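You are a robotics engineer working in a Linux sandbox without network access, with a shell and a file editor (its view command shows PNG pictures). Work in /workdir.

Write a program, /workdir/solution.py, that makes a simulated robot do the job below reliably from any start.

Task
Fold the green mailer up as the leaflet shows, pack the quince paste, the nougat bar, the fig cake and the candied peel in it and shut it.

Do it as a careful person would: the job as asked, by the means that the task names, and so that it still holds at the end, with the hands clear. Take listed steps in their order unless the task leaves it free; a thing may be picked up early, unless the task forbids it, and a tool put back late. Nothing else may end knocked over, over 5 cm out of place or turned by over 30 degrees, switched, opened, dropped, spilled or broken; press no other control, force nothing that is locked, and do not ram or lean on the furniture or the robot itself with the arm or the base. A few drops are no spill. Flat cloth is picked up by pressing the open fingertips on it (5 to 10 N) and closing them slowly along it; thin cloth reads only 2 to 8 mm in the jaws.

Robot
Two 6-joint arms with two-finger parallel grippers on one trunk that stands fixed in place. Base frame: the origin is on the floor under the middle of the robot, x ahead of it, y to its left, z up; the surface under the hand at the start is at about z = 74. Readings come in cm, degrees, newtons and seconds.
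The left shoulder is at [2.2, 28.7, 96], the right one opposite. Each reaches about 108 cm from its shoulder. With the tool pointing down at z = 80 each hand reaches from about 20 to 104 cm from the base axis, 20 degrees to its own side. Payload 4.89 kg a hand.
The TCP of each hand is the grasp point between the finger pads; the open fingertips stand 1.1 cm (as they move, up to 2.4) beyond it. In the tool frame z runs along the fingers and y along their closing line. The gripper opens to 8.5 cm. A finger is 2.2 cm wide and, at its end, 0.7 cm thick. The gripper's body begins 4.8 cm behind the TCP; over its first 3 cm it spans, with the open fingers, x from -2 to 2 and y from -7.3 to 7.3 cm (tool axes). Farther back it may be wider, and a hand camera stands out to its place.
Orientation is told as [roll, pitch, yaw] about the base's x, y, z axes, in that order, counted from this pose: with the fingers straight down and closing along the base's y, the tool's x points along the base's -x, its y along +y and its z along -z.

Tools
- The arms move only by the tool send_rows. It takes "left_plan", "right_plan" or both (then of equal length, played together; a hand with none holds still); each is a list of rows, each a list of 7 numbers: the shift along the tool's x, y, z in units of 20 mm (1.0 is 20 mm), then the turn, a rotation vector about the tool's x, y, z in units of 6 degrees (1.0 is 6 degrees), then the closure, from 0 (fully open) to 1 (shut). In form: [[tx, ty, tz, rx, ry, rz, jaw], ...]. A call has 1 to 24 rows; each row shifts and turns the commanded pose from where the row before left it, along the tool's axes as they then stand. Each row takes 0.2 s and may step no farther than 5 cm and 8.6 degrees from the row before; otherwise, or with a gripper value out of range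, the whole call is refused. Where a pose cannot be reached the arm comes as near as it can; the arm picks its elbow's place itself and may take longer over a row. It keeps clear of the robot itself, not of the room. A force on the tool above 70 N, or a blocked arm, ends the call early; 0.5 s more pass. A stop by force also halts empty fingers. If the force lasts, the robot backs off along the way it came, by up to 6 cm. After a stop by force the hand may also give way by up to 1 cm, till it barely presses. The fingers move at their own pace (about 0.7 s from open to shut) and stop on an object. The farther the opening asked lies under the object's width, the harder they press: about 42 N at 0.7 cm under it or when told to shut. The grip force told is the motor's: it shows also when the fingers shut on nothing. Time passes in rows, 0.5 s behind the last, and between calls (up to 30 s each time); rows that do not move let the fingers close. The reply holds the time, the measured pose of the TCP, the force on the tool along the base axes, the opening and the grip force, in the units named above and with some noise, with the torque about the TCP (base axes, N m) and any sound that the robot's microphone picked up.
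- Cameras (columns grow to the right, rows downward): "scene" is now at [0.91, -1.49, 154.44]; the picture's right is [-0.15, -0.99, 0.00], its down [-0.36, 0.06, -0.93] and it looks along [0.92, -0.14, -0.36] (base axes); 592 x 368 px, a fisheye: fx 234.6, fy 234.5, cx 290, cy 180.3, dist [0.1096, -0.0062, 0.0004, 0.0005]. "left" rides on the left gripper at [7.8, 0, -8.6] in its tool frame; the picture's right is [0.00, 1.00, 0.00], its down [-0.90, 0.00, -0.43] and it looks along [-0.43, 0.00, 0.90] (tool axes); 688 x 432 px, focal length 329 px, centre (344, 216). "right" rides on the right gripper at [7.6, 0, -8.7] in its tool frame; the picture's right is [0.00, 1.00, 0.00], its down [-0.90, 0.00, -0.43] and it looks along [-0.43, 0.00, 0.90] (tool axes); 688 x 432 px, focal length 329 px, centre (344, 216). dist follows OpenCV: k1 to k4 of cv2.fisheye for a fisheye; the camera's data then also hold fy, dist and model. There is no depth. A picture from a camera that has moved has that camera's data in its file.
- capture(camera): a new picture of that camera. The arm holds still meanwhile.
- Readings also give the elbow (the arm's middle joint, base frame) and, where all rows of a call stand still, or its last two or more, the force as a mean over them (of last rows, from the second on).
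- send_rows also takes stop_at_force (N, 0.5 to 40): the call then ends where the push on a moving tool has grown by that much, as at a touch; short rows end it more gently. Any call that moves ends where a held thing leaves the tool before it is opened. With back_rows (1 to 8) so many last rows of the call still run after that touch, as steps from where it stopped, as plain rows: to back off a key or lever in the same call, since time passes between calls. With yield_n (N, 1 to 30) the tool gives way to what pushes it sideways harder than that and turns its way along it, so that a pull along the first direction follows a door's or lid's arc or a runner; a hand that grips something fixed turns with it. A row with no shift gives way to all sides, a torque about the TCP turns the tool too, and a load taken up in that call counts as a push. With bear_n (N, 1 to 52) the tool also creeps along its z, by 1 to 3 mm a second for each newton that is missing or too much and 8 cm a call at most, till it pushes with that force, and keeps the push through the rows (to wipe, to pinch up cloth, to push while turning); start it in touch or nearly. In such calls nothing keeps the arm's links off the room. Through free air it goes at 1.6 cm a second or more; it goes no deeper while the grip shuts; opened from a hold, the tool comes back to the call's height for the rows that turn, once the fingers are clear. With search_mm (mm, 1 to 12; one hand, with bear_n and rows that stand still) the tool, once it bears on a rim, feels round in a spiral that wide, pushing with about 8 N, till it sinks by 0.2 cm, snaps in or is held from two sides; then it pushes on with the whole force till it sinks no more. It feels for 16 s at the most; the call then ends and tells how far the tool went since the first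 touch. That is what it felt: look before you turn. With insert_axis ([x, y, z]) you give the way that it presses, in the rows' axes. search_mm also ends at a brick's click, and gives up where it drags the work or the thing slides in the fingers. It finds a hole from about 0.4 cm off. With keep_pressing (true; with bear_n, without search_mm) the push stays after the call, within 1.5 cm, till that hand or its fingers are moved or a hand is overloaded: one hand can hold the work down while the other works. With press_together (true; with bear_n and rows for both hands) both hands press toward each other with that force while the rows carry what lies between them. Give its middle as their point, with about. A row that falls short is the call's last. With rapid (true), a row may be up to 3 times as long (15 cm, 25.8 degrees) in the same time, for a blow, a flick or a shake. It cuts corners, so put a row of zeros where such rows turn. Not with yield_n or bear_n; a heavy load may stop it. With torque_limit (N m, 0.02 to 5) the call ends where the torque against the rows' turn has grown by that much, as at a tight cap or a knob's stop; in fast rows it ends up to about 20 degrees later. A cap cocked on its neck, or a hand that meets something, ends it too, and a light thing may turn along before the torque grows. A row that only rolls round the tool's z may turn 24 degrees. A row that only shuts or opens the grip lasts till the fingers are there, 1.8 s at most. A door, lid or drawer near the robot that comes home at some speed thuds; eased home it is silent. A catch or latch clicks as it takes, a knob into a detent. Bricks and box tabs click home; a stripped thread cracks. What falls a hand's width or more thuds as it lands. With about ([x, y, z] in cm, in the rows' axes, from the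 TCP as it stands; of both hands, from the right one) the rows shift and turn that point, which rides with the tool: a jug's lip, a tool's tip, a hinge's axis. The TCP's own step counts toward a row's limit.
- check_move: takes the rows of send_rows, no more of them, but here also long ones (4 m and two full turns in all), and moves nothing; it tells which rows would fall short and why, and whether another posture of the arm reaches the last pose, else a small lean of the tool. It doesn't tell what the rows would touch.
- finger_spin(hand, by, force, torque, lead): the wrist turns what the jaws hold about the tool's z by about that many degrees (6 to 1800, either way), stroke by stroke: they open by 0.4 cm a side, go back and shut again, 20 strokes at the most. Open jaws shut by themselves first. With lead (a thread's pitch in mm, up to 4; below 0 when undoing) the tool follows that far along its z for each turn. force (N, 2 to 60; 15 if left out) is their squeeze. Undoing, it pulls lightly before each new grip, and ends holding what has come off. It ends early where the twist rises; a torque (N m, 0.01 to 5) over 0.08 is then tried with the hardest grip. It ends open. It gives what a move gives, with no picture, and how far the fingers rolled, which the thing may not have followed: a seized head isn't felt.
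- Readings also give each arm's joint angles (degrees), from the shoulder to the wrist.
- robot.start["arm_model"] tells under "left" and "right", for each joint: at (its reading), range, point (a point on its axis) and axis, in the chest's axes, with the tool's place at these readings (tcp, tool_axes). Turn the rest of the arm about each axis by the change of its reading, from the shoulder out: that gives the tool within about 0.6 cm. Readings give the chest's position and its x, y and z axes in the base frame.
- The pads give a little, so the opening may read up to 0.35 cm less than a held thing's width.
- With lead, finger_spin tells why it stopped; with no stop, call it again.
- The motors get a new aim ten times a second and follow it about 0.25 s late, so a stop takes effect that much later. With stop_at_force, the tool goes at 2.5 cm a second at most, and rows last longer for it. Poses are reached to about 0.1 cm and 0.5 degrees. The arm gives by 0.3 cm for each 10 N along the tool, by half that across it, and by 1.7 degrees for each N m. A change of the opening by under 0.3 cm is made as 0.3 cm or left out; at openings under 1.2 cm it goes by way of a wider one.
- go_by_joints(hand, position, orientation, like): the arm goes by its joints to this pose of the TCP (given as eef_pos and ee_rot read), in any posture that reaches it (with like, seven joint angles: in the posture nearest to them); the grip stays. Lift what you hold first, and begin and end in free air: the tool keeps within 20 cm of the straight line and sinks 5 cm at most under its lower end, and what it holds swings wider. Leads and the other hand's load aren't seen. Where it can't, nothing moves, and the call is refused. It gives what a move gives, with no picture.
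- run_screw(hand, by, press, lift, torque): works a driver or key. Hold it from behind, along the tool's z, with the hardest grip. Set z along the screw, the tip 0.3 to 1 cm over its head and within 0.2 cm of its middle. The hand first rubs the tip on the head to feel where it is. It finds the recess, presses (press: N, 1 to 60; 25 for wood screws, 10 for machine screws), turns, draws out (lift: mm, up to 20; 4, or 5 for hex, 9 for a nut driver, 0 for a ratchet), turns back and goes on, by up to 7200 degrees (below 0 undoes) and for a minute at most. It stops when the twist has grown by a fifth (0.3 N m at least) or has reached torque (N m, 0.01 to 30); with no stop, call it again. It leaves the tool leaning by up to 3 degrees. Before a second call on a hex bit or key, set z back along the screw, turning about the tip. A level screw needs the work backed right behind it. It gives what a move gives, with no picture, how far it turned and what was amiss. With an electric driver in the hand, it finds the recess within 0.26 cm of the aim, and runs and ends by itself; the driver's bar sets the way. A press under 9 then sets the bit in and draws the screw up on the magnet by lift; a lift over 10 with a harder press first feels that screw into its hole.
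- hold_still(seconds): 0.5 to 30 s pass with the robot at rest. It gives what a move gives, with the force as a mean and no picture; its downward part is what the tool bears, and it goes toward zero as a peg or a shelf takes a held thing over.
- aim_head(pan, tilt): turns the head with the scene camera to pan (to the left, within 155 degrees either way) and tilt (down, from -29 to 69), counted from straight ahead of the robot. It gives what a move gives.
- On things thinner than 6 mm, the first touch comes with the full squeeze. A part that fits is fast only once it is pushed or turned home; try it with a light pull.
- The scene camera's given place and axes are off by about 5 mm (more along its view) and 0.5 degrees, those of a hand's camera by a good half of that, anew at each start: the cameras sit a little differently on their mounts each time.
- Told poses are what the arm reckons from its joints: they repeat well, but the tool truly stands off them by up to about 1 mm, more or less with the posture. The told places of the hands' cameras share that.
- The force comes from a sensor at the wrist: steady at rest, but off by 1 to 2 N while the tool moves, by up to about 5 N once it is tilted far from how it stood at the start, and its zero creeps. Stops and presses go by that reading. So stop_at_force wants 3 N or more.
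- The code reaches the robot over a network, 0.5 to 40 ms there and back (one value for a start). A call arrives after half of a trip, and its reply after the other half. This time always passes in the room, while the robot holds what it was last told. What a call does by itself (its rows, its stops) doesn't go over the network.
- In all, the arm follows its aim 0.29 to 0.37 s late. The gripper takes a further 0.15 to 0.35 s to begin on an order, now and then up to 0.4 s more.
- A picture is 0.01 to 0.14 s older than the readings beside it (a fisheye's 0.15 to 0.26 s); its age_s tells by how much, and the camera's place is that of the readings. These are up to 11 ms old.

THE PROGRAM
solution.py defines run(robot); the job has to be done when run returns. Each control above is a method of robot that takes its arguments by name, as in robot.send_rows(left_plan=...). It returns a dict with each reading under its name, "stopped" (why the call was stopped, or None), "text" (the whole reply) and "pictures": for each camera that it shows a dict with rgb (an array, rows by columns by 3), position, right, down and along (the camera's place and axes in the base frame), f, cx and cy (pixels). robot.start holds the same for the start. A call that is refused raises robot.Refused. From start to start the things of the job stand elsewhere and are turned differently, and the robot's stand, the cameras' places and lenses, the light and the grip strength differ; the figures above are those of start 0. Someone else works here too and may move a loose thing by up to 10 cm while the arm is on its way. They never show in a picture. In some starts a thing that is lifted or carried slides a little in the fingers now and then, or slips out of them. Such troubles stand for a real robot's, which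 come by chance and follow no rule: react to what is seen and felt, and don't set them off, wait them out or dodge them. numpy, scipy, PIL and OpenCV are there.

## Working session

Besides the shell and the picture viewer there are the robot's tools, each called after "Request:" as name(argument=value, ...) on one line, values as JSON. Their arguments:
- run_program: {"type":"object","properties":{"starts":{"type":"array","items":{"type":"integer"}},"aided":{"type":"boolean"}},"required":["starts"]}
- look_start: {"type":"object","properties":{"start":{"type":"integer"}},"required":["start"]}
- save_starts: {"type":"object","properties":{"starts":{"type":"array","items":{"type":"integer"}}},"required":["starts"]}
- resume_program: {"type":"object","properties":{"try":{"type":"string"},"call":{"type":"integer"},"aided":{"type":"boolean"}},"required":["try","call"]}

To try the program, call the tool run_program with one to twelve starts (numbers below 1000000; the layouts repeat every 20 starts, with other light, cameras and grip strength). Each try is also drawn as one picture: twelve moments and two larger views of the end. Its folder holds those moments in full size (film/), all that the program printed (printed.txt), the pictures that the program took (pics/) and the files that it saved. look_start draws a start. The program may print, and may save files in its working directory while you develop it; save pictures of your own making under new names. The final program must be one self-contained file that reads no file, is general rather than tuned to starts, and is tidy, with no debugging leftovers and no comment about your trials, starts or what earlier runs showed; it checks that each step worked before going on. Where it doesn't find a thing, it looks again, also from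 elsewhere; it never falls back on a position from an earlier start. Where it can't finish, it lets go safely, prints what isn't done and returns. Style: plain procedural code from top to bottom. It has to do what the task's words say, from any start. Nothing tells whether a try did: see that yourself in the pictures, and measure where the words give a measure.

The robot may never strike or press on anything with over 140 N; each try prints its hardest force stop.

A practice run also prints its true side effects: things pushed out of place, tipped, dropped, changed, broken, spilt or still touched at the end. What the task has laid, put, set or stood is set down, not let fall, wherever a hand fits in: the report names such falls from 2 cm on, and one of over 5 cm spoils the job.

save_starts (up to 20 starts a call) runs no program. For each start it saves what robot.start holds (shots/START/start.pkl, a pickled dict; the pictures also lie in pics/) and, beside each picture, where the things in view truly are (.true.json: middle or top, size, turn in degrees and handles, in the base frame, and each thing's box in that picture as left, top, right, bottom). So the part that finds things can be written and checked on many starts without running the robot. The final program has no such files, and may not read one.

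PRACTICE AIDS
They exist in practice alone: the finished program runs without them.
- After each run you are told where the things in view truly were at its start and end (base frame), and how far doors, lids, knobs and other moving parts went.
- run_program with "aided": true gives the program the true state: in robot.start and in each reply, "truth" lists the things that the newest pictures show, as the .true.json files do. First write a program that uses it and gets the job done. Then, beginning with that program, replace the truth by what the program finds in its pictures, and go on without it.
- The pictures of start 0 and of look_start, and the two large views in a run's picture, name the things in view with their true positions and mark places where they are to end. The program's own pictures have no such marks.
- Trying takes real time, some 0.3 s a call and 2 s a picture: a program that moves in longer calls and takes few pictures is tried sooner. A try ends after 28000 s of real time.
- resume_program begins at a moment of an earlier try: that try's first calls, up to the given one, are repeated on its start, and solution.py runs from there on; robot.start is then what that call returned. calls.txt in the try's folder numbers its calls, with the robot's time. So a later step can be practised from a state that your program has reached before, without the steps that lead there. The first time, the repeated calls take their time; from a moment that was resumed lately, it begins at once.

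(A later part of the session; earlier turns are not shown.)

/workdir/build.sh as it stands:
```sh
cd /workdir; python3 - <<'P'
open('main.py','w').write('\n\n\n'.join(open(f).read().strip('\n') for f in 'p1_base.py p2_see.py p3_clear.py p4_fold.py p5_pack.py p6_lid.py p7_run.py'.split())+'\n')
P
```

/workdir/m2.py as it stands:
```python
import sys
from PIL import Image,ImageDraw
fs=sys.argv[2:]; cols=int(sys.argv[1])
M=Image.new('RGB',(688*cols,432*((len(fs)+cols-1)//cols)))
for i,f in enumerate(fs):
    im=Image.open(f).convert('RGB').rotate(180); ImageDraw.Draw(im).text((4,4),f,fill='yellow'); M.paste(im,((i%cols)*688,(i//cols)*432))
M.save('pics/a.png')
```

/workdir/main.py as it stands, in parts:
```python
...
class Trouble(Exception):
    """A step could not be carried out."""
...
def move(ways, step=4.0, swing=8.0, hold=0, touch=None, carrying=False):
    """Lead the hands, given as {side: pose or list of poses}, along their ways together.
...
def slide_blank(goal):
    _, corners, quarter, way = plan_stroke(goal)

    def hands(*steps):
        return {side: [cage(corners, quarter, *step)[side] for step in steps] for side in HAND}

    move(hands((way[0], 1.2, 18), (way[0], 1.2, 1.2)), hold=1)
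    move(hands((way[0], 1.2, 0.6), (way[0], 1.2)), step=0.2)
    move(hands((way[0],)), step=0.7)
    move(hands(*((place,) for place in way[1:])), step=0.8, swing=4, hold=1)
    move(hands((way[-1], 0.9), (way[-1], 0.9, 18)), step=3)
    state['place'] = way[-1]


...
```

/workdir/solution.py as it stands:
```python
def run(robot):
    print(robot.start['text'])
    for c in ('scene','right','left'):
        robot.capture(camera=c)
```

Request:
resume_program(try="081_start418", call=53)

```text
start 418: the program ran to its end; ended at 83 s after 3 calls; force stops 0; side effects: gift box lid is still touched; picture: runs/083_start418/film.png
truly, at the start (base frame, cm): green mailer middle [61.4, -8.2, 74.1], turned 180.0 degrees; quince paste middle [49.1, 22.9, 74.9], turned 37.0 degrees; green mailer inside top [61.4, -8.6, 74.3], turned 180.0 degrees; nougat bar middle [58.2, 40.0, 74.8], turned 167.0 degrees; fig cake middle [50.8, -47.0, 74.9], turned 58.0 degrees; candied peel middle [43.0, -31.4, 74.8], turned 87.0 degrees; green mailer tuck flap middle [61.4, -33.2, 74.1], turned to -0.0 degrees (shut 90.0, open 0.0); green mailer lid middle [61.4, -25.2, 74.1], turned to -0.0 degrees (shut 90.0, open 0.0); green mailer right lid wing middle [50.5, -25.2, 74.1], turned to 0.0 degrees (shut 90.0, open 0.0); green mailer back wall middle [61.4, -16.8, 74.1], turned to -0.0 degrees (shut 90.0, open 0.0); green mailer left lid wing middle [72.2, -25.2, 74.1], turned to 0.0 degrees (shut 90.0, open 0.0); green mailer right back ear middle [49.4, -16.6, 74.1], turned to 0.0 degrees (shut 90.0, open 0.0); green mailer right front ear middle [49.4, 0.2, 74.1], turned to -0.0 degrees (shut 90.0, open 0.0); green mailer front wall middle [61.4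, 0.3, 74.1], turned to 0.0 degrees (shut 90.0, open 0.0); green mailer left back ear middle [73.4, -16.6, 74.1], turned to 0.0 degrees (shut 90.0, open 0.0); green mailer right outer wall middle [48.6, -8.2, 74.1], turned to -0.0 degrees (shut 90.0, open 0.0)
truly, at the end (base frame, cm): green mailer middle [56.9, 4.3, 74.1], turned -168.0 degrees; quince paste middle [47.0, 38.0, 74.9], turned 37.0 degrees; green mailer inside top [57.0, 3.9, 74.3], turned -168.0 degrees; nougat bar middle [58.2, 40.0, 74.8], turned 167.0 degrees; fig cake middle [50.8, -47.0, 74.9], turned 58.0 degrees; green mailer left front ear middle [66.9, 15.0, 74.2], turned to 0.0 degrees (shut 90.0, open 0.0); green mailer right lid wing middle [49.9, -14.6, 74.2], turned to 0.0 degrees (shut 90.0, open 0.0); green mailer left wall top middle [72.6, 7.6, 74.2], turned to 0.0 degrees (shut 90.0, open 0.0); green mailer left outer wall middle [69.4, 6.9, 74.2], turned to 0.0 degrees (shut 90.0, open 0.0); green mailer left inner wall middle [75.7, 8.3, 74.2], turned to 0.0 degrees (shut 90.0, open 0.0); green mailer tuck flap middle [62.1, -20.1, 74.2], turned to 0.0 degrees (shut 90.0, open 0.0); green mailer lid middle [60.4, -12.3, 74.2], turned to -0.0 degrees (shut 90.0, open 0.0); green mailer right back ear middle [46.9, -6.4, 74.2], turned to 0.0 degrees (shut 90.0, open 0.0); green mailer left back ear middle [70.4, -1.5, 74.2], turned to 0.0 degrees (shut 90.0, open 0.0); green mailer front wall middle [55.1, 12.6, 74.2], turned to 0.0 degrees (shut 90.0, open 0.0); green mailer back wall middle [58.7, -4.1, 74.2], turned to 0.0 degrees (shut 90.0, open 0.0)
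truly, parts that move: green mailer tuck flap turns from 90 (shut) to 0 (open) degrees: -0 at the start, -0.1 to -0 on the way, 0 at the end; green mailer lid turns from 90 (shut) to 0 (open) degrees: -0 at the start, -0 to -0 on the way, -0 at the end; green mailer right lid wing turns from 90 (shut) to 0 (open) degrees: 0 at the start, 0 to 0 on the way, 0 at the end; green mailer back wall turns from 90 (shut) to 0 (open) degrees: -0 at the start, -0 to -0 on the way, 0 at the end; green mailer left lid wing turns from 90 (shut) to 0 (open) degrees: 0 at the start, 0 to 0 on the way, 0 at the end; green mailer right back ear turns from 90 (shut) to 0 (open) degrees: 0 at the start, 0 to 0 on the way, 0 at the end; green mailer right front ear turns from 90 (shut) to 0 (open) degrees: -0 at the start, -0 to -0 on the way, 0 at the end; green mailer front wall turns from 90 (shut) to 0 (open) degrees: 0 at the start, 0 to 0 on the way, 0 at the end
clock: 82.7
left_eef_pos: [71.0, 14.42, 76.42]
left_ee_rot: [0.2, 0.1, 12.7]
left_contact_force: [0.1, 0.0, 1.0]
left_torque: [0.04, 0.02, 0.01]
left_finger_gap: 0.0
left_finger_force: 30.4
left_joint angles: [12.1, 44.5, 0.0, 86.4, 130.8, 90.2, 24.9]
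left_elbow: [35.0, 35.01, 126.31]
right_eef_pos: [52.02, -19.84, 76.36]
right_ee_rot: [0.0, 0.2, 12.9]
right_contact_force: [-2.5, 0.4, 1.4]
right_torque: [-0.05, -0.08, -0.01]
right_finger_gap: 0.0
right_finger_force: 21.5
right_joint angles: [10.5, 26.4, 0.0, 122.1, 148.3, 90.0, -2.4]
right_elbow: [24.5, -37.89, 134.11]
left joints allow a turn about the tool's z of: [200.0, -150.0]
right joints allow a turn about the tool's z of: [170.0, -170.0]
chest position: [-0.0, 0.0, 95.97]
chest axes: [[1.0, 0.0, 0.0001], [0.0, 1.0, 0.0], [-0.0001, 0.0, 1.0]]
head pan, tilt: [0.9, 60.5]
```

```bash
cd /workdir && ls runs/082_start418/pics; python m2.py 2 runs/082_start418/pics/*[1-9]_right.png runs/082_start418/pics/*[1-9]_left.png 2>&1 | tail -2; grep -h "slide_blank" runs/073_start30[0-3]/trace.txt | cut -c1-200 | head -70
```

```text
069_scene.json
069_scene.png
070_right.json
070_right.png
071_left.json
071_left.png
    fp = builtins.open(filename, "rb")
FileNotFoundError: [Errno 2] No such file or directory: 'runs/082_start418/pics/*[1-9]_right.png'
#61 [94] slide_blank:622<place_blank:640<fold_box:1093 |l -16.5 8.1 1.3 F 0 0 0 g0.00/30 |r 16.6 -7.9 1.3 F 1 -0 -1 g0.00/23
#62 [95] slide_blank:623<place_blank:640<fold_box:1093 |l -15.6 7.1 0.1 F -2 1 3 g0.00/30 |r 15.6 -7.1 -0.0 F 2 -1 -1 g0.00/23
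#63 [100] slide_blank:624<place_blank:640<fold_box:1093 |l -21.8 20.2 0.1 F -1 -2 3 g0.00/30 |r 1.6 -4.5 0.2 F 3 0 6 g0.00/27
#64 [106] slide_blank:624<place_blank:640<fold_box:1093 |l -21.9 21.3 0.1 F 1 2 3 g0.00/30 |r -14.9 -12.0 0.2 F 4 1 8 g0.00/27
#65 [107] slide_blank:624<place_blank:640<fold_box:1093 |l -21.9 21.3 0.1 F 2 2 3 g0.00/30 |r -14.9 -12.0 0.2 F 4 1 8 g0.00/27
#66 [109] slide_blank:625<place_blank:640<fold_box:1093 |l -21.8 22.2 18.1 F -0 -0 -0 g0.00/30 |r -15.1 -13.0 17.9 F 2 0 -1 g0.00/24
#70 [118] slide_blank:622<place_blank:640<fold_box:1093 |l -16.5 8.1 1.2 F 0 0 0 g0.00/27 |r 16.5 -8.0 1.2 F 1 0 -0 g0.00/26
#71 [119] slide_blank:623<place_blank:640<fold_box:1093 |l -15.6 7.2 0.1 F -1 1 2 g0.00/26 |r 15.5 -7.0 -0.1 F 2 0 0 g0.00/26
#72 [124] slide_blank:624<place_blank:640<fold_box:1093 |l -15.5 19.9 0.0 F 0 -1 2 g0.00/27 |r 10.7 -2.2 0.2 F 4 2 7 g0.00/27
#73 [128] slide_blank:624<place_blank:640<fold_box:1093 |l -17.7 13.3 0.0 F 0 1 -0 g0.00/27 |r 6.9 -10.4 0.2 F 2 3 6 g0.00/27
#74 [130] slide_blank:625<place_blank:640<fold_box:1093 |l -18.0 14.0 17.9 F 0 -0 -0 g0.00/27 |r 7.2 -11.4 18.0 F 2 1 -1 g0.00/26
#61 [91] slide_blank:622<place_blank:640<fold_box:1093 |l -16.4 8.0 1.2 F 0 -0 0 g0.00/18 |r 16.4 -8.0 1.3 F -0 0 0 g0.00/24
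#62 [92] slide_blank:623<place_blank:640<fold_box:1093 |l -15.5 7.0 -0.0 F 0 0 0 g0.00/18 |r 15.5 -7.1 0.0 F 0 -1 2 g0.00/24
#63 [98] slide_blank:624<place_blank:640<fold_box:1093 |l -22.0 7.9 -0.0 F -0 2 2 g0.00/18 |r 5.4 -12.5 0.0 F 1 0 -0 g0.00/24
#64 [100] slide_blank:624<place_blank:640<fold_box:1093 |l -22.5 5.5 -0.0 F 0 0 -0 g0.00/18 |r 4.8 -14.9 0.0 F -0 1 0 g0.00/24
#65 [102] slide_blank:625<place_blank:640<fold_box:1093 |l -23.1 6.2 17.9 F -0 -1 0 g0.00/18 |r 5.4 -15.6 18.0 F -0 0 0 g0.00/24
#50 [72] slide_blank:622<place_blank:640<fold_box:1093 |l -16.6 -8.0 1.2 F -1 0 0 g0.00/33 |r 16.5 8.0 1.3 F -0 1 1 g0.00/29
#51 [74] slide_blank:623<place_blank:640<fold_box:1093 |l -15.6 -7.1 -0.1 F -1 -0 0 g0.00/33 |r 15.7 7.1 0.1 F 1 2 2 g0.00/29
#52 [78] slide_blank:624<place_blank:640<fold_box:1093 |l -25.4 -17.7 0.2 F 0 1 8 g0.00/33 |r 5.7 -3.4 0.0 F 4 3 3 g0.00/29
#53 [80] slide_blank:625<place_blank:640<fold_box:1093 |l -26.1 -18.4 18.1 F -1 0 0 g0.00/33 |r 6.3 -2.7 18.0 F 1 1 0 g0.00/29
#75 [103] slide_blank:622<place_blank:640<fold_box:1093 |l -16.5 -7.9 1.3 F 0 -1 1 g0.00/35 |r 16.5 8.0 1.2 F -0 0 -0 g0.00/35
#76 [105] slide_blank:623<place_blank:640<fold_box:1093 |l -15.6 -7.0 0.0 F -1 -2 3 g0.00/35 |r 15.5 7.1 -0.0 F 1 1 2 g0.00/35
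#77 [110] slide_blank:624<place_blank:640<fold_box:1093 |l -23.3 -14.3 0.0 F -0 -0 0 g0.00/35 |r 5.3 4.4 -0.0 F -0 2 2 g0.00/35
#78 [113] slide_blank:624<place_blank:640<fold_box:1093 |l -22.4 -20.6 -0.0 F -1 0 3 g0.00/35 |r 6.2 -2.1 -0.0 F 1 3 2 g0.00/35
#79 [115] slide_blank:625<place_blank:640<fold_box:1093 |l -23.0 -21.3 17.9 F 1 -0 0 g0.00/35 |r 6.8 -1.3 18.0 F -0 0 -0 g0.00/35
```

```bash
cd /workdir && grep -n "for place in way\[1:\]" p*.py && python - <<'EOF'
import glob
for f in glob.glob('/workdir/p[0-9]_*.py'):
    s=open(f).read()
    old="""    move(hands(*((place,) for place in way[1:])), step=0.8, swing=4, hold=1)
"""
    new="""    if move(hands(*((place,) for place in way[1:])), step=0.8, swing=4, hold=1, touch=22):
        raise Trouble('the fingertips caught while sliding the flat mailer')
"""
    if old in s:
        open(f,'w').write(s.replace(old,new)); print('changed',f)
EOF
sh build.sh; diff main.py main_v4.py; cp main.py solution.py; python -c "import ast;ast.parse(open('solution.py').read())"
```

```text
p3_clear.py:139:    move(hands(*((place,) for place in way[1:])), step=0.8, swing=4, hold=1)
changed /workdir/p3_clear.py
632,633c632
<     if move(hands(*((place,) for place in way[1:])), step=0.8, swing=4, hold=1, touch=22):
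<         raise Trouble('the fingertips caught while sliding the flat mailer')
---
>     move(hands(*((place,) for place in way[1:])), step=0.8, swing=4, hold=1)
```

Request:
run_program(starts=[500,501,502,503,504,505,506,507,508,509,510,511])

```text
start 500: the program ran to its end; ended at 803 s after 367 calls; force stops 0; side effects: gift box flap is still touched; picture: runs/084_start500/film.png
truly, at the start (base frame, cm): green mailer middle [77.8, -14.6, 74.1], turned -36.0 degrees; quince paste middle [95.0, 26.1, 74.9], turned 106.0 degrees; green mailer inside top [78.0, -14.2, 74.3], turned -36.0 degrees; nougat bar middle [67.8, 10.9, 74.8], turned -150.0 degrees; fig cake middle [65.7, -35.8, 74.9], turned 165.0 degrees; candied peel middle [99.5, -34.8, 74.8], turned 132.0 degrees; green mailer front wall middle [72.8, -21.4, 74.1], turned to 0.0 degrees (shut 90.0, open 0.0); green mailer left front ear middle [63.2, -14.2, 74.1], turned to -0.0 degrees (shut 90.0, open 0.0); green mailer left inner wall middle [62.4, -3.2, 74.1], turned to 0.0 degrees (shut 90.0, open 0.0); green mailer right front ear middle [82.5, -28.4, 74.1], turned to -0.0 degrees (shut 90.0, open 0.0); green mailer left lid wing middle [79.2, 5.6, 74.1], turned to 0.0 degrees (shut 90.0, open 0.0); green mailer left back ear middle [73.1, -0.7, 74.1], turned to 0.0 degrees (shut 90.0, open 0.0); green mailer left wall top middle [64.9, -5.1, 74.1], turned to 0.0 degrees (shut 90.0, open 0.0); green mailer left outer wall middle [67.5, -7.0, 74.1], turned to -0.0 degrees (shut 90.0, open 0.0); green mailer right outer wall middle [88.1, -22.1, 74.1], turned to -0.0 degrees (shut 90.0, open 0.0)
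truly, at the end (base frame, cm): green mailer middle [68.6, 0.0, 74.1], turned -91.0 degrees; quince paste middle [71.1, 4.4, 75.2], turned 88.0 degrees; green mailer inside top [69.0, 0.0, 74.3], turned -91.0 degrees; nougat bar middle [66.6, 3.7, 75.1], turned -91.0 degrees; fig cake middle [66.3, -4.2, 75.2], turned 89.0 degrees; candied peel middle [71.1, -3.8, 75.1], turned 90.0 degrees; green mailer tuck flap middle [70.6, -0.1, 90.8], turned to 86.4 degrees (shut 90.0, open 0.0); green mailer lid middle [73.6, -0.1, 85.4], turned to 4.2 degrees (shut 90.0, open 0.0); green mailer right lid wing middle [71.4, -8.6, 85.3], turned to 93.8 degrees (shut 90.0, open 0.0); green mailer back wall middle [74.2, -0.1, 77.1], turned to 91.2 degrees (shut 90.0, open 0.0); green mailer left lid wing middle [71.7, 8.6, 85.3], turned to 91.8 degrees (shut 90.0, open 0.0); green mailer right wall top middle [68.5, -9.5, 79.9], turned to 91.6 degrees (shut 90.0, open 0.0); green mailer left wall top middle [68.8, 9.5, 80.0], turned to 78.5 degrees (shut 90.0, open 0.0); green mailer left inner wall middle [68.8, 9.1, 77.2], turned to 100.6 degrees (shut 90.0, open 0.0); green mailer left outer wall middle [68.8, 9.8, 77.1], turned to 89.6 degrees (shut 90.0, open 0.0); green mailer right inner wall middle [68.5, -9.2, 77.1], turned to 87.7 degrees (shut 90.0, open 0.0)
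truly, parts that move: green mailer front wall turns from 90 (shut) to 0 (open) degrees: 0 at the start, 0 to 143.4 on the way, 90.1 at the end; green mailer left front ear turns from 90 (shut) to 0 (open) degrees: -0 at the start, -19.7 to 145.9 on the way, 89.5 at the end; green mailer left inner wall turns from 90 (shut) to 0 (open) degrees: 0 at the start, 0 to 110.1 on the way, 100.6 at the end; green mailer right front ear turns from 90 (shut) to 0 (open) degrees: -0 at the start, -19.7 to 148.2 on the way, 89.5 at the end; green mailer left lid wing turns from 90 (shut) to 0 (open) degrees: 0 at the start, 0 to 155.7 on the way, 91.8 at the end; green mailer left back ear turns from 90 (shut) to 0 (open) degrees: 0 at the start, -50.7 to 147.3 on the way, 89.5 at the end; green mailer left wall top turns from 90 (shut) to 0 (open) degrees: 0 at the start, -0.6 to 81.2 on the way, 78.5 at the end; green mailer left outer wall turns from 90 (shut) to 0 (open) degrees: -0 at the start, -0 to 90.4 on the way, 89.6 at the end
Backing off: a pose is out of reach
Not done: shut it (a pose is out of reach).
The hands could not be drawn clear: a pose is out of reach

start 501: the program ran to its end; ended at 784 s after 369 calls; force stops 0; side effects: none; picture: runs/084_start501/film.png
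truly, at the start (base frame, cm): green mailer middle [67.0, -7.7, 74.1], turned -78.0 degrees; quince paste middle [69.3, 25.6, 74.9], turned 55.0 degrees; green mailer inside top [67.4, -7.6, 74.3], turned -78.0 degrees; nougat bar middle [80.3, 18.1, 74.8], turned 112.0 degrees; fig cake middle [87.9, -33.1, 74.9], turned 2.0 degrees; candied peel middle [76.6, -56.7, 74.8], turned -39.0 degrees; green mailer left inner wall middle [63.0, 11.0, 74.1], turned to 0.0 degrees (shut 90.0, open 0.0); green mailer left wall top middle [63.6, 7.9, 74.1], turned to 0.0 degrees (shut 90.0, open 0.0); green mailer left outer wall middle [64.3, 4.7, 74.1], turned to -0.0 degrees (shut 90.0, open 0.0); green mailer left back ear middle [72.7, 5.8, 74.1], turned to 0.0 degrees (shut 90.0, open 0.0); green mailer right inner wall middle [71.1, -26.4, 74.1], turned to 0.0 degrees (shut 90.0, open 0.0); green mailer right front ear middle [61.3, -21.2, 74.1], turned to -0.0 degrees (shut 90.0, open 0.0); green mailer right wall top middle [70.4, -23.3, 74.1], turned to 0.0 degrees (shut 90.0, open 0.0); green mailer left front ear middle [56.2, 2.2, 74.1], turned to -0.0 degrees (shut 90.0, open 0.0); green mailer left lid wing middle [81.4, 6.5, 74.1], turned to 0.0 degrees (shut 90.0, open 0.0); green mailer right outer wall middle [69.7, -20.2, 74.1], turned to -0.0 degrees (shut 90.0, open 0.0)
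truly, at the end (base frame, cm): green mailer right wall top middle [63.2, -9.7, 80.0], turned to 89.2 degrees (shut 90.0, open 0.0); green mailer left wall top middle [62.9, 9.3, 80.0], turned to 89.7 degrees (shut 90.0, open 0.0); green mailer right lid wing middle [63.2, -8.8, 77.6], turned to 92.5 degrees (shut 90.0, open 0.0); green mailer left lid wing middle [63.0, 8.4, 77.6], turned to 93.0 degrees (shut 90.0, open 0.0); green mailer right outer wall middle [63.2, -10.1, 77.1], turned to 89.5 degrees (shut 90.0, open 0.0); green mailer left outer wall middle [62.9, 9.6, 77.1], turned to 89.5 degrees (shut 90.0, open 0.0); green mailer right inner wall middle [63.2, -9.4, 77.1], turned to 90.1 degrees (shut 90.0, open 0.0); green mailer left inner wall middle [63.0, 8.9, 77.1], turned to 89.6 degrees (shut 90.0, open 0.0); green mailer lid middle [63.1, -0.2, 79.7], turned to 91.0 degrees (shut 90.0, open 0.0); green mailer tuck flap middle [57.7, -0.3, 77.0], turned to 88.6 degrees (shut 90.0, open 0.0); green mailer front wall middle [57.4, -0.3, 77.0], turned to 89.2 degrees (shut 90.0, open 0.0); green mailer back wall middle [68.6, -0.2, 77.1], turned to 91.2 degrees (shut 90.0, open 0.0)
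truly, parts that move: green mailer left inner wall turns from 90 (shut) to 0 (open) degrees: 0 at the start, 0 to 109 on the way, 89.6 at the end; green mailer left wall top turns from 90 (shut) to 0 (open) degrees: 0 at the start, -0.7 to 95.2 on the way, 89.7 at the end; green mailer left outer wall turns from 90 (shut) to 0 (open) degrees: -0 at the start, -0 to 90.4 on the way, 89.5 at the end; green mailer left back ear turns from 90 (shut) to 0 (open) degrees: 0 at the start, -52 to 146.6 on the way, 89.5 at the end; green mailer right inner wall turns from 90 (shut) to 0 (open) degrees: 0 at the start, 0 to 108.3 on the way, 90.1 at the end; green mailer right front ear turns from 90 (shut) to 0 (open) degrees: -0 at the start, -19.9 to 147.8 on the way, 89.5 at the end; green mailer right wall top turns from 90 (shut) to 0 (open) degrees: 0 at the start, 0 to 99.5 on the way, 89.2 at the end; green mailer left front ear turns from 90 (shut) to 0 (open) degrees: -0 at the start, -19.9 to 145.7 on the way, 89.5 at the end
The mailer is folded, packed and shut.

start 502: the program ran to its end; ended at 780 s after 364 calls; force stops 0; side effects: none; picture: runs/084_start502/film.png
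truly, at the start (base frame, cm): green mailer middle [66.0, -10.1, 74.1], turned -91.0 degrees; quince paste middle [71.8, 21.7, 74.9], turned 14.0 degrees; green mailer inside top [66.4, -10.1, 74.3], turned -91.0 degrees; nougat bar middle [87.4, 9.5, 74.8], turned -157.0 degrees; fig cake middle [55.8, -45.0, 74.9], turned -163.0 degrees; candied peel middle [66.6, -39.1, 74.8], turned -16.0 degrees; green mailer right inner wall middle [65.7, -29.2, 74.1], turned to 0.0 degrees (shut 90.0, open 0.0); green mailer right wall top middle [65.8, -26.1, 74.1], turned to 0.0 degrees (shut 90.0, open 0.0); green mailer right outer wall middle [65.8, -22.8, 74.1], turned to -0.0 degrees (shut 90.0, open 0.0); green mailer right front ear middle [57.4, -21.9, 74.1], turned to -0.0 degrees (shut 90.0, open 0.0); green mailer left inner wall middle [66.3, 9.1, 74.1], turned to 0.0 degrees (shut 90.0, open 0.0); green mailer left front ear middle [57.8, 2.0, 74.1], turned to -0.0 degrees (shut 90.0, open 0.0); green mailer left wall top middle [66.3, 5.9, 74.1], turned to 0.0 degrees (shut 90.0, open 0.0); green mailer right back ear middle [74.3, -22.2, 74.1], turned to 0.0 degrees (shut 90.0, open 0.0); green mailer left outer wall middle [66.2, 2.7, 74.1], turned to -0.0 degrees (shut 90.0, open 0.0); green mailer right lid wing middle [82.9, -21.2, 74.1], turned to 0.0 degrees (shut 90.0, open 0.0)
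truly, at the end (base frame, cm): green mailer right wall top middle [58.7, -9.6, 79.9], turned to 93.9 degrees (shut 90.0, open 0.0); green mailer left wall top middle [58.4, 9.4, 80.0], turned to 88.4 degrees (shut 90.0, open 0.0); green mailer right lid wing middle [58.7, -8.7, 77.6], turned to 93.1 degrees (shut 90.0, open 0.0); green mailer right outer wall middle [58.7, -10.0, 77.1], turned to 89.5 degrees (shut 90.0, open 0.0); green mailer left lid wing middle [58.4, 8.5, 77.6], turned to 92.5 degrees (shut 90.0, open 0.0); green mailer left outer wall middle [58.4, 9.7, 77.1], turned to 89.5 degrees (shut 90.0, open 0.0); green mailer right inner wall middle [58.7, -9.3, 77.1], turned to 85.4 degrees (shut 90.0, open 0.0); green mailer left inner wall middle [58.4, 9.0, 77.1], turned to 90.9 degrees (shut 90.0, open 0.0); green mailer lid middle [58.6, -0.1, 79.7], turned to 91.1 degrees (shut 90.0, open 0.0); green mailer front wall middle [52.9, -0.2, 77.0], turned to 89.1 degrees (shut 90.0, open 0.0); green mailer tuck flap middle [53.2, -0.2, 76.9], turned to 88.4 degrees (shut 90.0, open 0.0); green mailer back wall middle [64.1, 0.0, 77.1], turned to 91.3 degrees (shut 90.0, open 0.0)
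truly, parts that move: green mailer right inner wall turns from 90 (shut) to 0 (open) degrees: 0 at the start, 0 to 98.8 on the way, 85.4 at the end; green mailer right wall top turns from 90 (shut) to 0 (open) degrees: 0 at the start, 0 to 99.5 on the way, 93.9 at the end; green mailer right outer wall turns from 90 (shut) to 0 (open) degrees: -0 at the start, -0 to 90.4 on the way, 89.5 at the end; green mailer right front ear turns from 90 (shut) to 0 (open) degrees: -0 at the start, -23.1 to 148.7 on the way, 89.5 at the end; green mailer left inner wall turns from 90 (shut) to 0 (open) degrees: 0 at the start, 0 to 109.3 on the way, 90.9 at the end; green mailer left front ear turns from 90 (shut) to 0 (open) degrees: -0 at the start, -23.1 to 147.7 on the way, 89.5 at the end; green mailer left wall top turns from 90 (shut) to 0 (open) degrees: 0 at the start, -0.7 to 95.3 on the way, 88.4 at the end; green mailer right back ear turns from 90 (shut) to 0 (open) degrees: 0 at the start, -50.5 to 146.9 on the way, 89.5 at the end
The mailer is folded, packed and shut.

start 503: the program ran to its end; ended at 778 s after 359 calls; force stops 0; side effects: none; picture: runs/084_start503/film.png
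truly, at the start (base frame, cm): green mailer middle [70.7, -9.6, 74.1], turned -99.0 degrees; quince paste middle [75.2, 21.0, 74.9], turned 39.0 degrees; green mailer inside top [71.1, -9.7, 74.3], turned -99.0 degrees; nougat bar middle [63.7, 29.5, 74.8], turned -138.0 degrees; fig cake middle [59.0, -34.9, 74.9], turned -1.0 degrees; candied peel middle [71.8, -39.5, 74.8], turned 150.0 degrees; green mailer left front ear middle [64.1, 3.5, 74.1], turned to -0.0 degrees (shut 90.0, open 0.0); green mailer left inner wall middle [73.5, 9.3, 74.1], turned to 0.0 degrees (shut 90.0, open 0.0); green mailer left wall top middle [73.1, 6.2, 74.1], turned to 0.0 degrees (shut 90.0, open 0.0); green mailer left outer wall middle [72.6, 3.0, 74.1], turned to -0.0 degrees (shut 90.0, open 0.0); green mailer right front ear middle [60.6, -20.2, 74.1], turned to -0.0 degrees (shut 90.0, open 0.0); green mailer right inner wall middle [67.9, -28.6, 74.1], turned to 0.0 degrees (shut 90.0, open 0.0); green mailer front wall middle [62.3, -8.3, 74.1], turned to 0.0 degrees (shut 90.0, open 0.0); green mailer right wall top middle [68.3, -25.4, 74.1], turned to 0.0 degrees (shut 90.0, open 0.0); green mailer right outer wall middle [68.8, -22.2, 74.1], turned to -0.0 degrees (shut 90.0, open 0.0); green mailer left back ear middle [80.8, 1.0, 74.1], turned to 0.0 degrees (shut 90.0, open 0.0)
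truly, at the end (base frame, cm): green mailer left wall top middle [64.0, 9.6, 80.0], turned to 85.0 degrees (shut 90.0, open 0.0); green mailer right wall top middle [63.8, -9.4, 80.0], turned to 87.5 degrees (shut 90.0, open 0.0); green mailer left lid wing middle [64.0, 8.7, 77.6], turned to 93.3 degrees (shut 90.0, open 0.0); green mailer right lid wing middle [63.8, -8.5, 77.6], turned to 92.2 degrees (shut 90.0, open 0.0); green mailer left outer wall middle [64.0, 9.9, 77.1], turned to 89.5 degrees (shut 90.0, open 0.0); green mailer right outer wall middle [63.8, -9.8, 77.1], turned to 89.5 degrees (shut 90.0, open 0.0); green mailer left inner wall middle [64.0, 9.2, 77.2], turned to 94.2 degrees (shut 90.0, open 0.0); green mailer right inner wall middle [63.8, -9.1, 77.1], turned to 91.7 degrees (shut 90.0, open 0.0); green mailer lid middle [63.9, 0.1, 79.7], turned to 91.1 degrees (shut 90.0, open 0.0); green mailer front wall middle [58.2, 0.2, 77.0], turned to 89.2 degrees (shut 90.0, open 0.0); green mailer tuck flap middle [58.5, 0.2, 76.9], turned to 88.4 degrees (shut 90.0, open 0.0); green mailer back wall middle [69.5, 0.0, 77.1], turned to 91.3 degrees (shut 90.0, open 0.0)
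truly, parts that move: green mailer left front ear turns from 90 (shut) to 0 (open) degrees: -0 at the start, -23.1 to 147.5 on the way, 89.5 at the end; green mailer left inner wall turns from 90 (shut) to 0 (open) degrees: 0 at the start, 0 to 110.6 on the way, 94.2 at the end; green mailer left wall top turns from 90 (shut) to 0 (open) degrees: 0 at the start, -0.6 to 89.4 on the way, 85 at the end; green mailer left outer wall turns from 90 (shut) to 0 (open) degrees: -0 at the start, -0 to 90.4 on the way, 89.5 at the end; green mailer right front ear turns from 90 (shut) to 0 (open) degrees: -0 at the start, -23.1 to 148.4 on the way, 89.5 at the end; green mailer right inner wall turns from 90 (shut) to 0 (open) degrees: 0 at the start, 0 to 109.7 on the way, 91.7 at the end; green mailer front wall turns from 90 (shut) to 0 (open) degrees: 0 at the start, 0 to 144.6 on the way, 89.2 at the end; green mailer right wall top turns from 90 (shut) to 0 (open) degrees: 0 at the start, 0 to 99.5 on the way, 87.5 at the end
The mailer is folded, packed and shut.

start 504: the program ran to its end; ended at 816 s after 370 calls; force stops 0; side effects: none; picture: runs/084_start504/film.png
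truly, at the start (base frame, cm): green mailer middle [54.4, -8.0, 74.1], turned -87.0 degrees; quince paste middle [74.0, 30.1, 74.9], turned -173.0 degrees; green mailer inside top [54.8, -8.0, 74.3], turned -87.0 degrees; nougat bar middle [69.8, 16.0, 74.8], turned 44.0 degrees; fig cake middle [83.1, -26.7, 74.9], turned 17.0 degrees; candied peel middle [55.7, -36.5, 74.8], turned 34.0 degrees; green mailer right inner wall middle [55.4, -27.2, 74.1], turned to 0.0 degrees (shut 90.0, open 0.0); green mailer right wall top middle [55.2, -24.0, 74.1], turned to 0.0 degrees (shut 90.0, open 0.0); green mailer right back ear middle [63.4, -19.5, 74.1], turned to 0.0 degrees (shut 90.0, open 0.0); green mailer right outer wall middle [55.1, -20.8, 74.1], turned to -0.0 degrees (shut 90.0, open 0.0); green mailer right lid wing middle [72.0, -17.9, 74.1], turned to 0.0 degrees (shut 90.0, open 0.0); green mailer right front ear middle [46.6, -20.4, 74.1], turned to -0.0 degrees (shut 90.0, open 0.0); green mailer back wall middle [62.9, -7.6, 74.1], turned to -0.0 degrees (shut 90.0, open 0.0); green mailer left inner wall middle [53.4, 11.1, 74.1], turned to 0.0 degrees (shut 90.0, open 0.0); green mailer lid middle [71.3, -7.1, 74.1], turned to -0.0 degrees (shut 90.0, open 0.0); green mailer left wall top middle [53.5, 7.9, 74.1], turned to 0.0 degrees (shut 90.0, open 0.0)
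truly, at the end (base frame, cm): green mailer right wall top middle [53.5, -9.5, 79.9], turned to 91.1 degrees (shut 90.0, open 0.0); green mailer left wall top middle [54.0, 9.6, 79.9], turned to 93.0 degrees (shut 90.0, open 0.0); green mailer right lid wing middle [53.5, -8.5, 77.6], turned to 93.2 degrees (shut 90.0, open 0.0); green mailer left lid wing middle [54.0, 8.7, 77.6], turned to 91.8 degrees (shut 90.0, open 0.0); green mailer right outer wall middle [53.5, -9.8, 77.1], turned to 89.5 degrees (shut 90.0, open 0.0); green mailer left outer wall middle [54.0, 9.9, 77.1], turned to 89.5 degrees (shut 90.0, open 0.0); green mailer right inner wall middle [53.5, -9.1, 77.1], turned to 88.2 degrees (shut 90.0, open 0.0); green mailer left inner wall middle [54.0, 9.2, 77.1], turned to 86.3 degrees (shut 90.0, open 0.0); green mailer lid middle [53.8, 0.0, 79.7], turned to 91.1 degrees (shut 90.0, open 0.0); green mailer front wall middle [48.0, 0.2, 77.0], turned to 89.1 degrees (shut 90.0, open 0.0); green mailer tuck flap middle [48.3, 0.2, 76.9], turned to 88.4 degrees (shut 90.0, open 0.0); green mailer back wall middle [59.3, -0.1, 77.1], turned to 91.3 degrees (shut 90.0, open 0.0)
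truly, parts that move: green mailer right inner wall turns from 90 (shut) to 0 (open) degrees: 0 at the start, 0 to 110.5 on the way, 88.2 at the end; green mailer right wall top turns from 90 (shut) to 0 (open) degrees: 0 at the start, 0 to 99.5 on the way, 91.1 at the end; green mailer right back ear turns from 90 (shut) to 0 (open) degrees: 0 at the start, -52.6 to 146.9 on the way, 89.5 at the end; green mailer right outer wall turns from 90 (shut) to 0 (open) degrees: -0 at the start, -0 to 90.4 on the way, 89.5 at the end; green mailer right lid wing turns from 90 (shut) to 0 (open) degrees: 0 at the start, 0 to 158.3 on the way, 93.2 at the end; green mailer right front ear turns from 90 (shut) to 0 (open) degrees: -0 at the start, -21.1 to 147.4 on the way, 89.5 at the end; green mailer back wall turns from 90 (shut) to 0 (open) degrees: -0 at the start, -0 to 154.3 on the way, 91.3 at the end; green mailer left inner wall turns from 90 (shut) to 0 (open) degrees: 0 at the start, 0 to 111.3 on the way, 86.3 at the end
The mailer is folded, packed and shut.

start 505: the program ran to its end; ended at 802 s after 370 calls; force stops 0; side effects: none; picture: runs/084_start505/film.png
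truly, at the start (base frame, cm): green mailer middle [57.8, -10.8, 74.1], turned -82.0 degrees; quince paste middle [76.1, 16.1, 74.9], turned -89.0 degrees; green mailer inside top [58.2, -10.8, 74.3], turned -82.0 degrees; nougat bar middle [64.8, 33.1, 74.8], turned -113.0 degrees; fig cake middle [74.1, -36.9, 74.9], turned -157.0 degrees; candied peel middle [75.7, -26.2, 74.8], turned -18.0 degrees; green mailer right inner wall middle [60.4, -29.8, 74.1], turned to 0.0 degrees (shut 90.0, open 0.0); green mailer right front ear middle [51.1, -23.9, 74.1], turned to -0.0 degrees (shut 90.0, open 0.0); green mailer right wall top middle [59.9, -26.7, 74.1], turned to 0.0 degrees (shut 90.0, open 0.0); green mailer right outer wall middle [59.5, -23.5, 74.1], turned to -0.0 degrees (shut 90.0, open 0.0); green mailer left inner wall middle [55.2, 8.1, 74.1], turned to 0.0 degrees (shut 90.0, open 0.0); green mailer left wall top middle [55.6, 5.0, 74.1], turned to 0.0 degrees (shut 90.0, open 0.0); green mailer right back ear middle [67.7, -21.6, 74.1], turned to 0.0 degrees (shut 90.0, open 0.0); green mailer left outer wall middle [56.0, 1.8, 74.1], turned to -0.0 degrees (shut 90.0, open 0.0); green mailer front wall middle [49.3, -12.0, 74.1], turned to 0.0 degrees (shut 90.0, open 0.0); green mailer left front ear middle [47.8, -0.1, 74.1], turned to -0.0 degrees (shut 90.0, open 0.0)
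truly, at the end (base frame, cm): green mailer left wall top middle [54.7, 9.5, 80.0], turned to 89.9 degrees (shut 90.0, open 0.0); green mailer right wall top middle [54.5, -9.6, 80.0], turned to 88.6 degrees (shut 90.0, open 0.0); green mailer left lid wing middle [54.7, 8.5, 77.6], turned to 92.8 degrees (shut 90.0, open 0.0); green mailer right lid wing middle [54.6, -8.7, 77.6], turned to 92.5 degrees (shut 90.0, open 0.0); green mailer left outer wall middle [54.7, 9.8, 77.1], turned to 89.5 degrees (shut 90.0, open 0.0); green mailer right outer wall middle [54.5, -9.9, 77.1], turned to 89.5 degrees (shut 90.0, open 0.0); green mailer left inner wall middle [54.7, 9.1, 77.1], turned to 89.4 degrees (shut 90.0, open 0.0); green mailer right inner wall middle [54.5, -9.2, 77.1], turned to 90.7 degrees (shut 90.0, open 0.0); green mailer lid middle [54.6, -0.1, 79.7], turned to 91.3 degrees (shut 90.0, open 0.0); green mailer front wall middle [48.9, 0.0, 77.0], turned to 89.3 degrees (shut 90.0, open 0.0); green mailer tuck flap middle [49.2, 0.0, 76.9], turned to 88.3 degrees (shut 90.0, open 0.0); green mailer back wall middle [60.2, -0.1, 77.1], turned to 91.1 degrees (shut 90.0, open 0.0)
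truly, parts that move: green mailer right inner wall turns from 90 (shut) to 0 (open) degrees: 0 at the start, 0 to 110.4 on the way, 90.7 at the end; green mailer right front ear turns from 90 (shut) to 0 (open) degrees: -0 at the start, -19.7 to 148.4 on the way, 89.5 at the end; green mailer right wall top turns from 90 (shut) to 0 (open) degrees: 0 at the start, 0 to 99.5 on the way, 88.6 at the end; green mailer right outer wall turns from 90 (shut) to 0 (open) degrees: -0 at the start, -0 to 90.4 on the way, 89.5 at the end; green mailer left inner wall turns from 90 (shut) to 0 (open) degrees: 0 at the start, 0 to 110.4 on the way, 89.4 at the end; green mailer left wall top turns from 90 (shut) to 0 (open) degrees: 0 at the start, -0.8 to 92.3 on the way, 89.9 at the end; green mailer right back ear turns from 90 (shut) to 0 (open) degrees: 0 at the start, -50.2 to 144.3 on the way, 89.5 at the end; green mailer left outer wall turns from 90 (shut) to 0 (open) degrees: -0 at the start, -0 to 90.4 on the way, 89.5 at the end
The mailer is folded, packed and shut.

start 506: the program ran to its end; ended at 802 s after 371 calls; force stops 0; side effects: none; picture: runs/084_start506/film.png
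truly, at the start (base frame, cm): green mailer middle [57.0, 0.5, 74.1], turned -111.0 degrees; quince paste middle [62.9, 36.0, 74.9], turned 55.0 degrees; green mailer inside top [57.3, 0.4, 74.3], turned -111.0 degrees; nougat bar middle [87.6, 29.7, 74.8], turned -152.0 degrees; fig cake middle [49.9, -27.2, 74.9], turned -69.0 degrees; candied peel middle [68.0, -28.1, 74.8], turned -7.0 degrees; green mailer left inner wall middle [63.8, 18.4, 74.1], turned to 0.0 degrees (shut 90.0, open 0.0); green mailer right lid wing middle [69.0, -15.7, 74.1], turned to 0.0 degrees (shut 90.0, open 0.0); green mailer left wall top middle [62.7, 15.5, 74.1], turned to 0.0 degrees (shut 90.0, open 0.0); green mailer right back ear middle [60.6, -13.7, 74.1], turned to 0.0 degrees (shut 90.0, open 0.0); green mailer left outer wall middle [61.5, 12.4, 74.1], turned to -0.0 degrees (shut 90.0, open 0.0); green mailer left front ear middle [53.4, 14.7, 74.1], turned to -0.0 degrees (shut 90.0, open 0.0); green mailer right inner wall middle [50.2, -17.4, 74.1], turned to 0.0 degrees (shut 90.0, open 0.0); green mailer right wall top middle [51.3, -14.4, 74.1], turned to 0.0 degrees (shut 90.0, open 0.0); green mailer right outer wall middle [52.4, -11.4, 74.1], turned to -0.0 degrees (shut 90.0, open 0.0); green mailer left back ear middle [69.1, 8.7, 74.1], turned to 0.0 degrees (shut 90.0, open 0.0)
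truly, at the end (base frame, cm): green mailer left wall top middle [55.6, 9.1, 80.0], turned to 89.8 degrees (shut 90.0, open 0.0); green mailer right wall top middle [54.7, -10.0, 79.9], turned to 91.1 degrees (shut 90.0, open 0.0); green mailer right lid wing middle [54.8, -9.1, 77.6], turned to 90.8 degrees (shut 90.0, open 0.0); green mailer left lid wing middle [55.6, 8.1, 77.6], turned to 92.9 degrees (shut 90.0, open 0.0); green mailer left outer wall middle [55.6, 9.4, 77.1], turned to 89.5 degrees (shut 90.0, open 0.0); green mailer right outer wall middle [54.7, -10.3, 77.1], turned to 89.5 degrees (shut 90.0, open 0.0); green mailer left inner wall middle [55.5, 8.7, 77.1], turned to 89.5 degrees (shut 90.0, open 0.0); green mailer right inner wall middle [54.7, -9.6, 77.1], turned to 88.2 degrees (shut 90.0, open 0.0); green mailer lid middle [55.2, -0.4, 79.7], turned to 91.3 degrees (shut 90.0, open 0.0); green mailer front wall middle [49.4, -0.2, 77.0], turned to 89.3 degrees (shut 90.0, open 0.0); green mailer tuck flap middle [49.7, -0.2, 76.9], turned to 88.3 degrees (shut 90.0, open 0.0); green mailer back wall middle [60.7, -0.7, 77.1], turned to 91.2 degrees (shut 90.0, open 0.0)
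truly, parts that move: green mailer left inner wall turns from 90 (shut) to 0 (open) degrees: 0 at the start, 0 to 110 on the way, 89.5 at the end; green mailer right lid wing turns from 90 (shut) to 0 (open) degrees: 0 at the start, 0 to 154.3 on the way, 90.8 at the end; green mailer left wall top turns from 90 (shut) to 0 (open) degrees: 0 at the start, -0.7 to 95.8 on the way, 89.8 at the end; green mailer right back ear turns from 90 (shut) to 0 (open) degrees: 0 at the start, -50.2 to 144 on the way, 89.5 at the end; green mailer left outer wall turns from 90 (shut) to 0 (open) degrees: -0 at the start, -0 to 90.4 on the way, 89.5 at the end; green mailer left front ear turns from 90 (shut) to 0 (open) degrees: -0 at the start, -20.2 to 147.4 on the way, 89.5 at the end; green mailer right inner wall turns from 90 (shut) to 0 (open) degrees: 0 at the start, 0 to 99.7 on the way, 88.2 at the end; green mailer right wall top turns from 90 (shut) to 0 (open) degrees: 0 at the start, 0 to 99.5 on the way, 91.1 at the end
The mailer is folded, packed and shut.

start 507: the program ran to its end; ended at 782 s after 350 calls; force stops 0; side effects: none; picture: runs/084_start507/film.png
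truly, at the start (base frame, cm): green mailer middle [76.9, 11.0, 74.1], turned -165.0 degrees; quince paste middle [62.3, 34.4, 74.9], turned 3.0 degrees; green mailer inside top [77.0, 10.6, 74.3], turned -165.0 degrees; nougat bar middle [74.3, 40.1, 74.8], turned -25.0 degrees; fig cake middle [68.5, -37.6, 74.9], turned -32.0 degrees; candied peel middle [74.1, -22.9, 74.8], turned 88.0 degrees; green mailer front wall middle [74.7, 19.2, 74.1], turned to 0.0 degrees (shut 90.0, open 0.0); green mailer right lid wing middle [70.8, -8.2, 74.1], turned to 0.0 degrees (shut 90.0, open 0.0); green mailer left front ear middle [86.3, 22.2, 74.1], turned to -0.0 degrees (shut 90.0, open 0.0); green mailer right front ear middle [63.2, 16.1, 74.1], turned to -0.0 degrees (shut 90.0, open 0.0); green mailer right back ear middle [67.5, -0.2, 74.1], turned to 0.0 degrees (shut 90.0, open 0.0); green mailer right inner wall middle [58.4, 6.1, 74.1], turned to 0.0 degrees (shut 90.0, open 0.0); green mailer tuck flap middle [83.3, -13.1, 74.1], turned to -0.0 degrees (shut 90.0, open 0.0); green mailer right wall top middle [61.4, 6.9, 74.1], turned to 0.0 degrees (shut 90.0, open 0.0); green mailer lid middle [81.2, -5.4, 74.1], turned to -0.0 degrees (shut 90.0, open 0.0); green mailer left outer wall middle [89.2, 14.3, 74.1], turned to -0.0 degrees (shut 90.0, open 0.0)
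truly, at the end (base frame, cm): green mailer middle [63.4, -0.2, 74.1], turned -92.0 degrees; green mailer left wall top middle [63.7, 9.3, 80.0], turned to 86.8 degrees (shut 90.0, open 0.0); green mailer right wall top middle [63.1, -9.7, 80.0], turned to 88.3 degrees (shut 90.0, open 0.0); green mailer left lid wing middle [63.7, 8.4, 77.7], turned to 92.2 degrees (shut 90.0, open 0.0); green mailer right lid wing middle [63.1, -8.8, 77.7], turned to 93.2 degrees (shut 90.0, open 0.0); green mailer left outer wall middle [63.7, 9.6, 77.1], turned to 89.5 degrees (shut 90.0, open 0.0); green mailer right outer wall middle [63.0, -10.1, 77.1], turned to 89.5 degrees (shut 90.0, open 0.0); green mailer left inner wall middle [63.7, 8.9, 77.1], turned to 92.5 degrees (shut 90.0, open 0.0); green mailer right inner wall middle [63.1, -9.4, 77.1], turned to 91.0 degrees (shut 90.0, open 0.0); green mailer lid middle [63.4, -0.2, 79.8], turned to 90.5 degrees (shut 90.0, open 0.0); green mailer tuck flap middle [58.0, 0.0, 77.1], turned to 89.1 degrees (shut 90.0, open 0.0); green mailer front wall middle [57.7, 0.0, 77.0], turned to 89.2 degrees (shut 90.0, open 0.0); green mailer back wall middle [69.0, -0.4, 77.1], turned to 91.2 degrees (shut 90.0, open 0.0)
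truly, parts that move: green mailer front wall turns from 90 (shut) to 0 (open) degrees: 0 at the start, 0 to 144 on the way, 89.2 at the end; green mailer right lid wing turns from 90 (shut) to 0 (open) degrees: 0 at the start, 0 to 158 on the way, 93.2 at the end; green mailer left front ear turns from 90 (shut) to 0 (open) degrees: -0 at the start, -21.3 to 148.7 on the way, 89.5 at the end; green mailer right front ear turns from 90 (shut) to 0 (open) degrees: -0 at the start, -21.3 to 146.4 on the way, 89.5 at the end; green mailer right back ear turns from 90 (shut) to 0 (open) degrees: 0 at the start, -48.2 to 145.2 on the way, 89.5 at the end; green mailer right inner wall turns from 90 (shut) to 0 (open) degrees: 0 at the start, 0 to 109.1 on the way, 91 at the end; green mailer tuck flap turns from 90 (shut) to 0 (open) degrees: -0 at the start, -2.7 to 122.6 on the way, 89.1 at the end; green mailer right wall top turns from 90 (shut) to 0 (open) degrees: 0 at the start, 0 to 99.4 on the way, 88.3 at the end
The mailer is folded, packed and shut.

start 508: the program ran to its end; ended at 864 s after 391 calls; force stops 0; side effects: none; picture: runs/084_start508/film.png
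truly, at the start (base frame, cm): green mailer middle [62.8, 10.3, 74.1], turned -115.0 degrees; quince paste middle [82.4, 41.5, 74.9], turned 51.0 degrees; green mailer inside top [63.1, 10.1, 74.3], turned -115.0 degrees; nougat bar middle [88.8, 21.8, 74.8], turned 49.0 degrees; fig cake middle [59.5, -25.8, 74.9], turned -89.0 degrees; candied peel middle [78.1, -14.6, 74.8], turned 59.0 degrees; green mailer right inner wall middle [54.8, -7.1, 74.1], turned to 0.0 degrees (shut 90.0, open 0.0); green mailer right wall top middle [56.1, -4.2, 74.1], turned to 0.0 degrees (shut 90.0, open 0.0); green mailer right back ear middle [65.5, -4.1, 74.1], turned to 0.0 degrees (shut 90.0, open 0.0); green mailer right outer wall middle [57.5, -1.3, 74.1], turned to -0.0 degrees (shut 90.0, open 0.0); green mailer left front ear middle [60.1, 24.7, 74.1], turned to -0.0 degrees (shut 90.0, open 0.0); green mailer right lid wing middle [73.8, -6.6, 74.1], turned to 0.0 degrees (shut 90.0, open 0.0); green mailer right front ear middle [50.1, 2.9, 74.1], turned to -0.0 degrees (shut 90.0, open 0.0); green mailer left outer wall middle [68.1, 21.9, 74.1], turned to -0.0 degrees (shut 90.0, open 0.0); green mailer left wall top middle [69.4, 24.9, 74.1], turned to 0.0 degrees (shut 90.0, open 0.0); green mailer front wall middle [55.0, 13.8, 74.1], turned to 0.0 degrees (shut 90.0, open 0.0)
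truly, at the end (base frame, cm): green mailer left wall top middle [56.6, 9.5, 79.9], turned to 91.5 degrees (shut 90.0, open 0.0); green mailer right wall top middle [58.3, -9.5, 80.0], turned to 87.7 degrees (shut 90.0, open 0.0); green mailer left lid wing middle [56.7, 8.6, 77.7], turned to 92.7 degrees (shut 90.0, open 0.0); green mailer right lid wing middle [58.2, -8.6, 77.7], turned to 92.8 degrees (shut 90.0, open 0.0); green mailer left outer wall middle [56.6, 9.8, 77.1], turned to 89.5 degrees (shut 90.0, open 0.0); green mailer right outer wall middle [58.3, -9.8, 77.1], turned to 89.5 degrees (shut 90.0, open 0.0); green mailer left inner wall middle [56.6, 9.1, 77.1], turned to 87.8 degrees (shut 90.0, open 0.0); green mailer right inner wall middle [58.2, -9.1, 77.1], turned to 91.6 degrees (shut 90.0, open 0.0); green mailer lid middle [57.5, 0.0, 79.8], turned to 90.0 degrees (shut 90.0, open 0.0); green mailer tuck flap middle [52.1, -0.5, 77.2], turned to 89.6 degrees (shut 90.0, open 0.0); green mailer front wall middle [51.8, -0.5, 77.0], turned to 89.2 degrees (shut 90.0, open 0.0); green mailer back wall middle [63.0, 0.5, 77.1], turned to 91.1 degrees (shut 90.0, open 0.0)
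truly, parts that move: green mailer right inner wall turns from 90 (shut) to 0 (open) degrees: 0 at the start, 0 to 109.7 on the way, 91.6 at the end; green mailer right wall top turns from 90 (shut) to 0 (open) degrees: 0 at the start, 0 to 99.2 on the way, 87.7 at the end; green mailer right back ear turns from 90 (shut) to 0 (open) degrees: 0 at the start, -48.2 to 146.7 on the way, 89.5 at the end; green mailer right outer wall turns from 90 (shut) to 0 (open) degrees: -0 at the start, -0.1 to 90.4 on the way, 89.5 at the end; green mailer left front ear turns from 90 (shut) to 0 (open) degrees: -0 at the start, -16.8 to 149.2 on the way, 89.5 at the end; green mailer right lid wing turns from 90 (shut) to 0 (open) degrees: 0 at the start, 0 to 157.5 on the way, 92.8 at the end; green mailer right front ear turns from 90 (shut) to 0 (open) degrees: -0 at the start, -16.8 to 146.6 on the way, 89.5 at the end; green mailer left outer wall turns from 90 (shut) to 0 (open) degrees: -0 at the start, -0 to 90.4 on the way, 89.5 at the end
The mailer is folded, packed and shut.

start 509: the program ran to its end; ended at 849 s after 370 calls; force stops 0; side effects: none; picture: runs/084_start509/film.png
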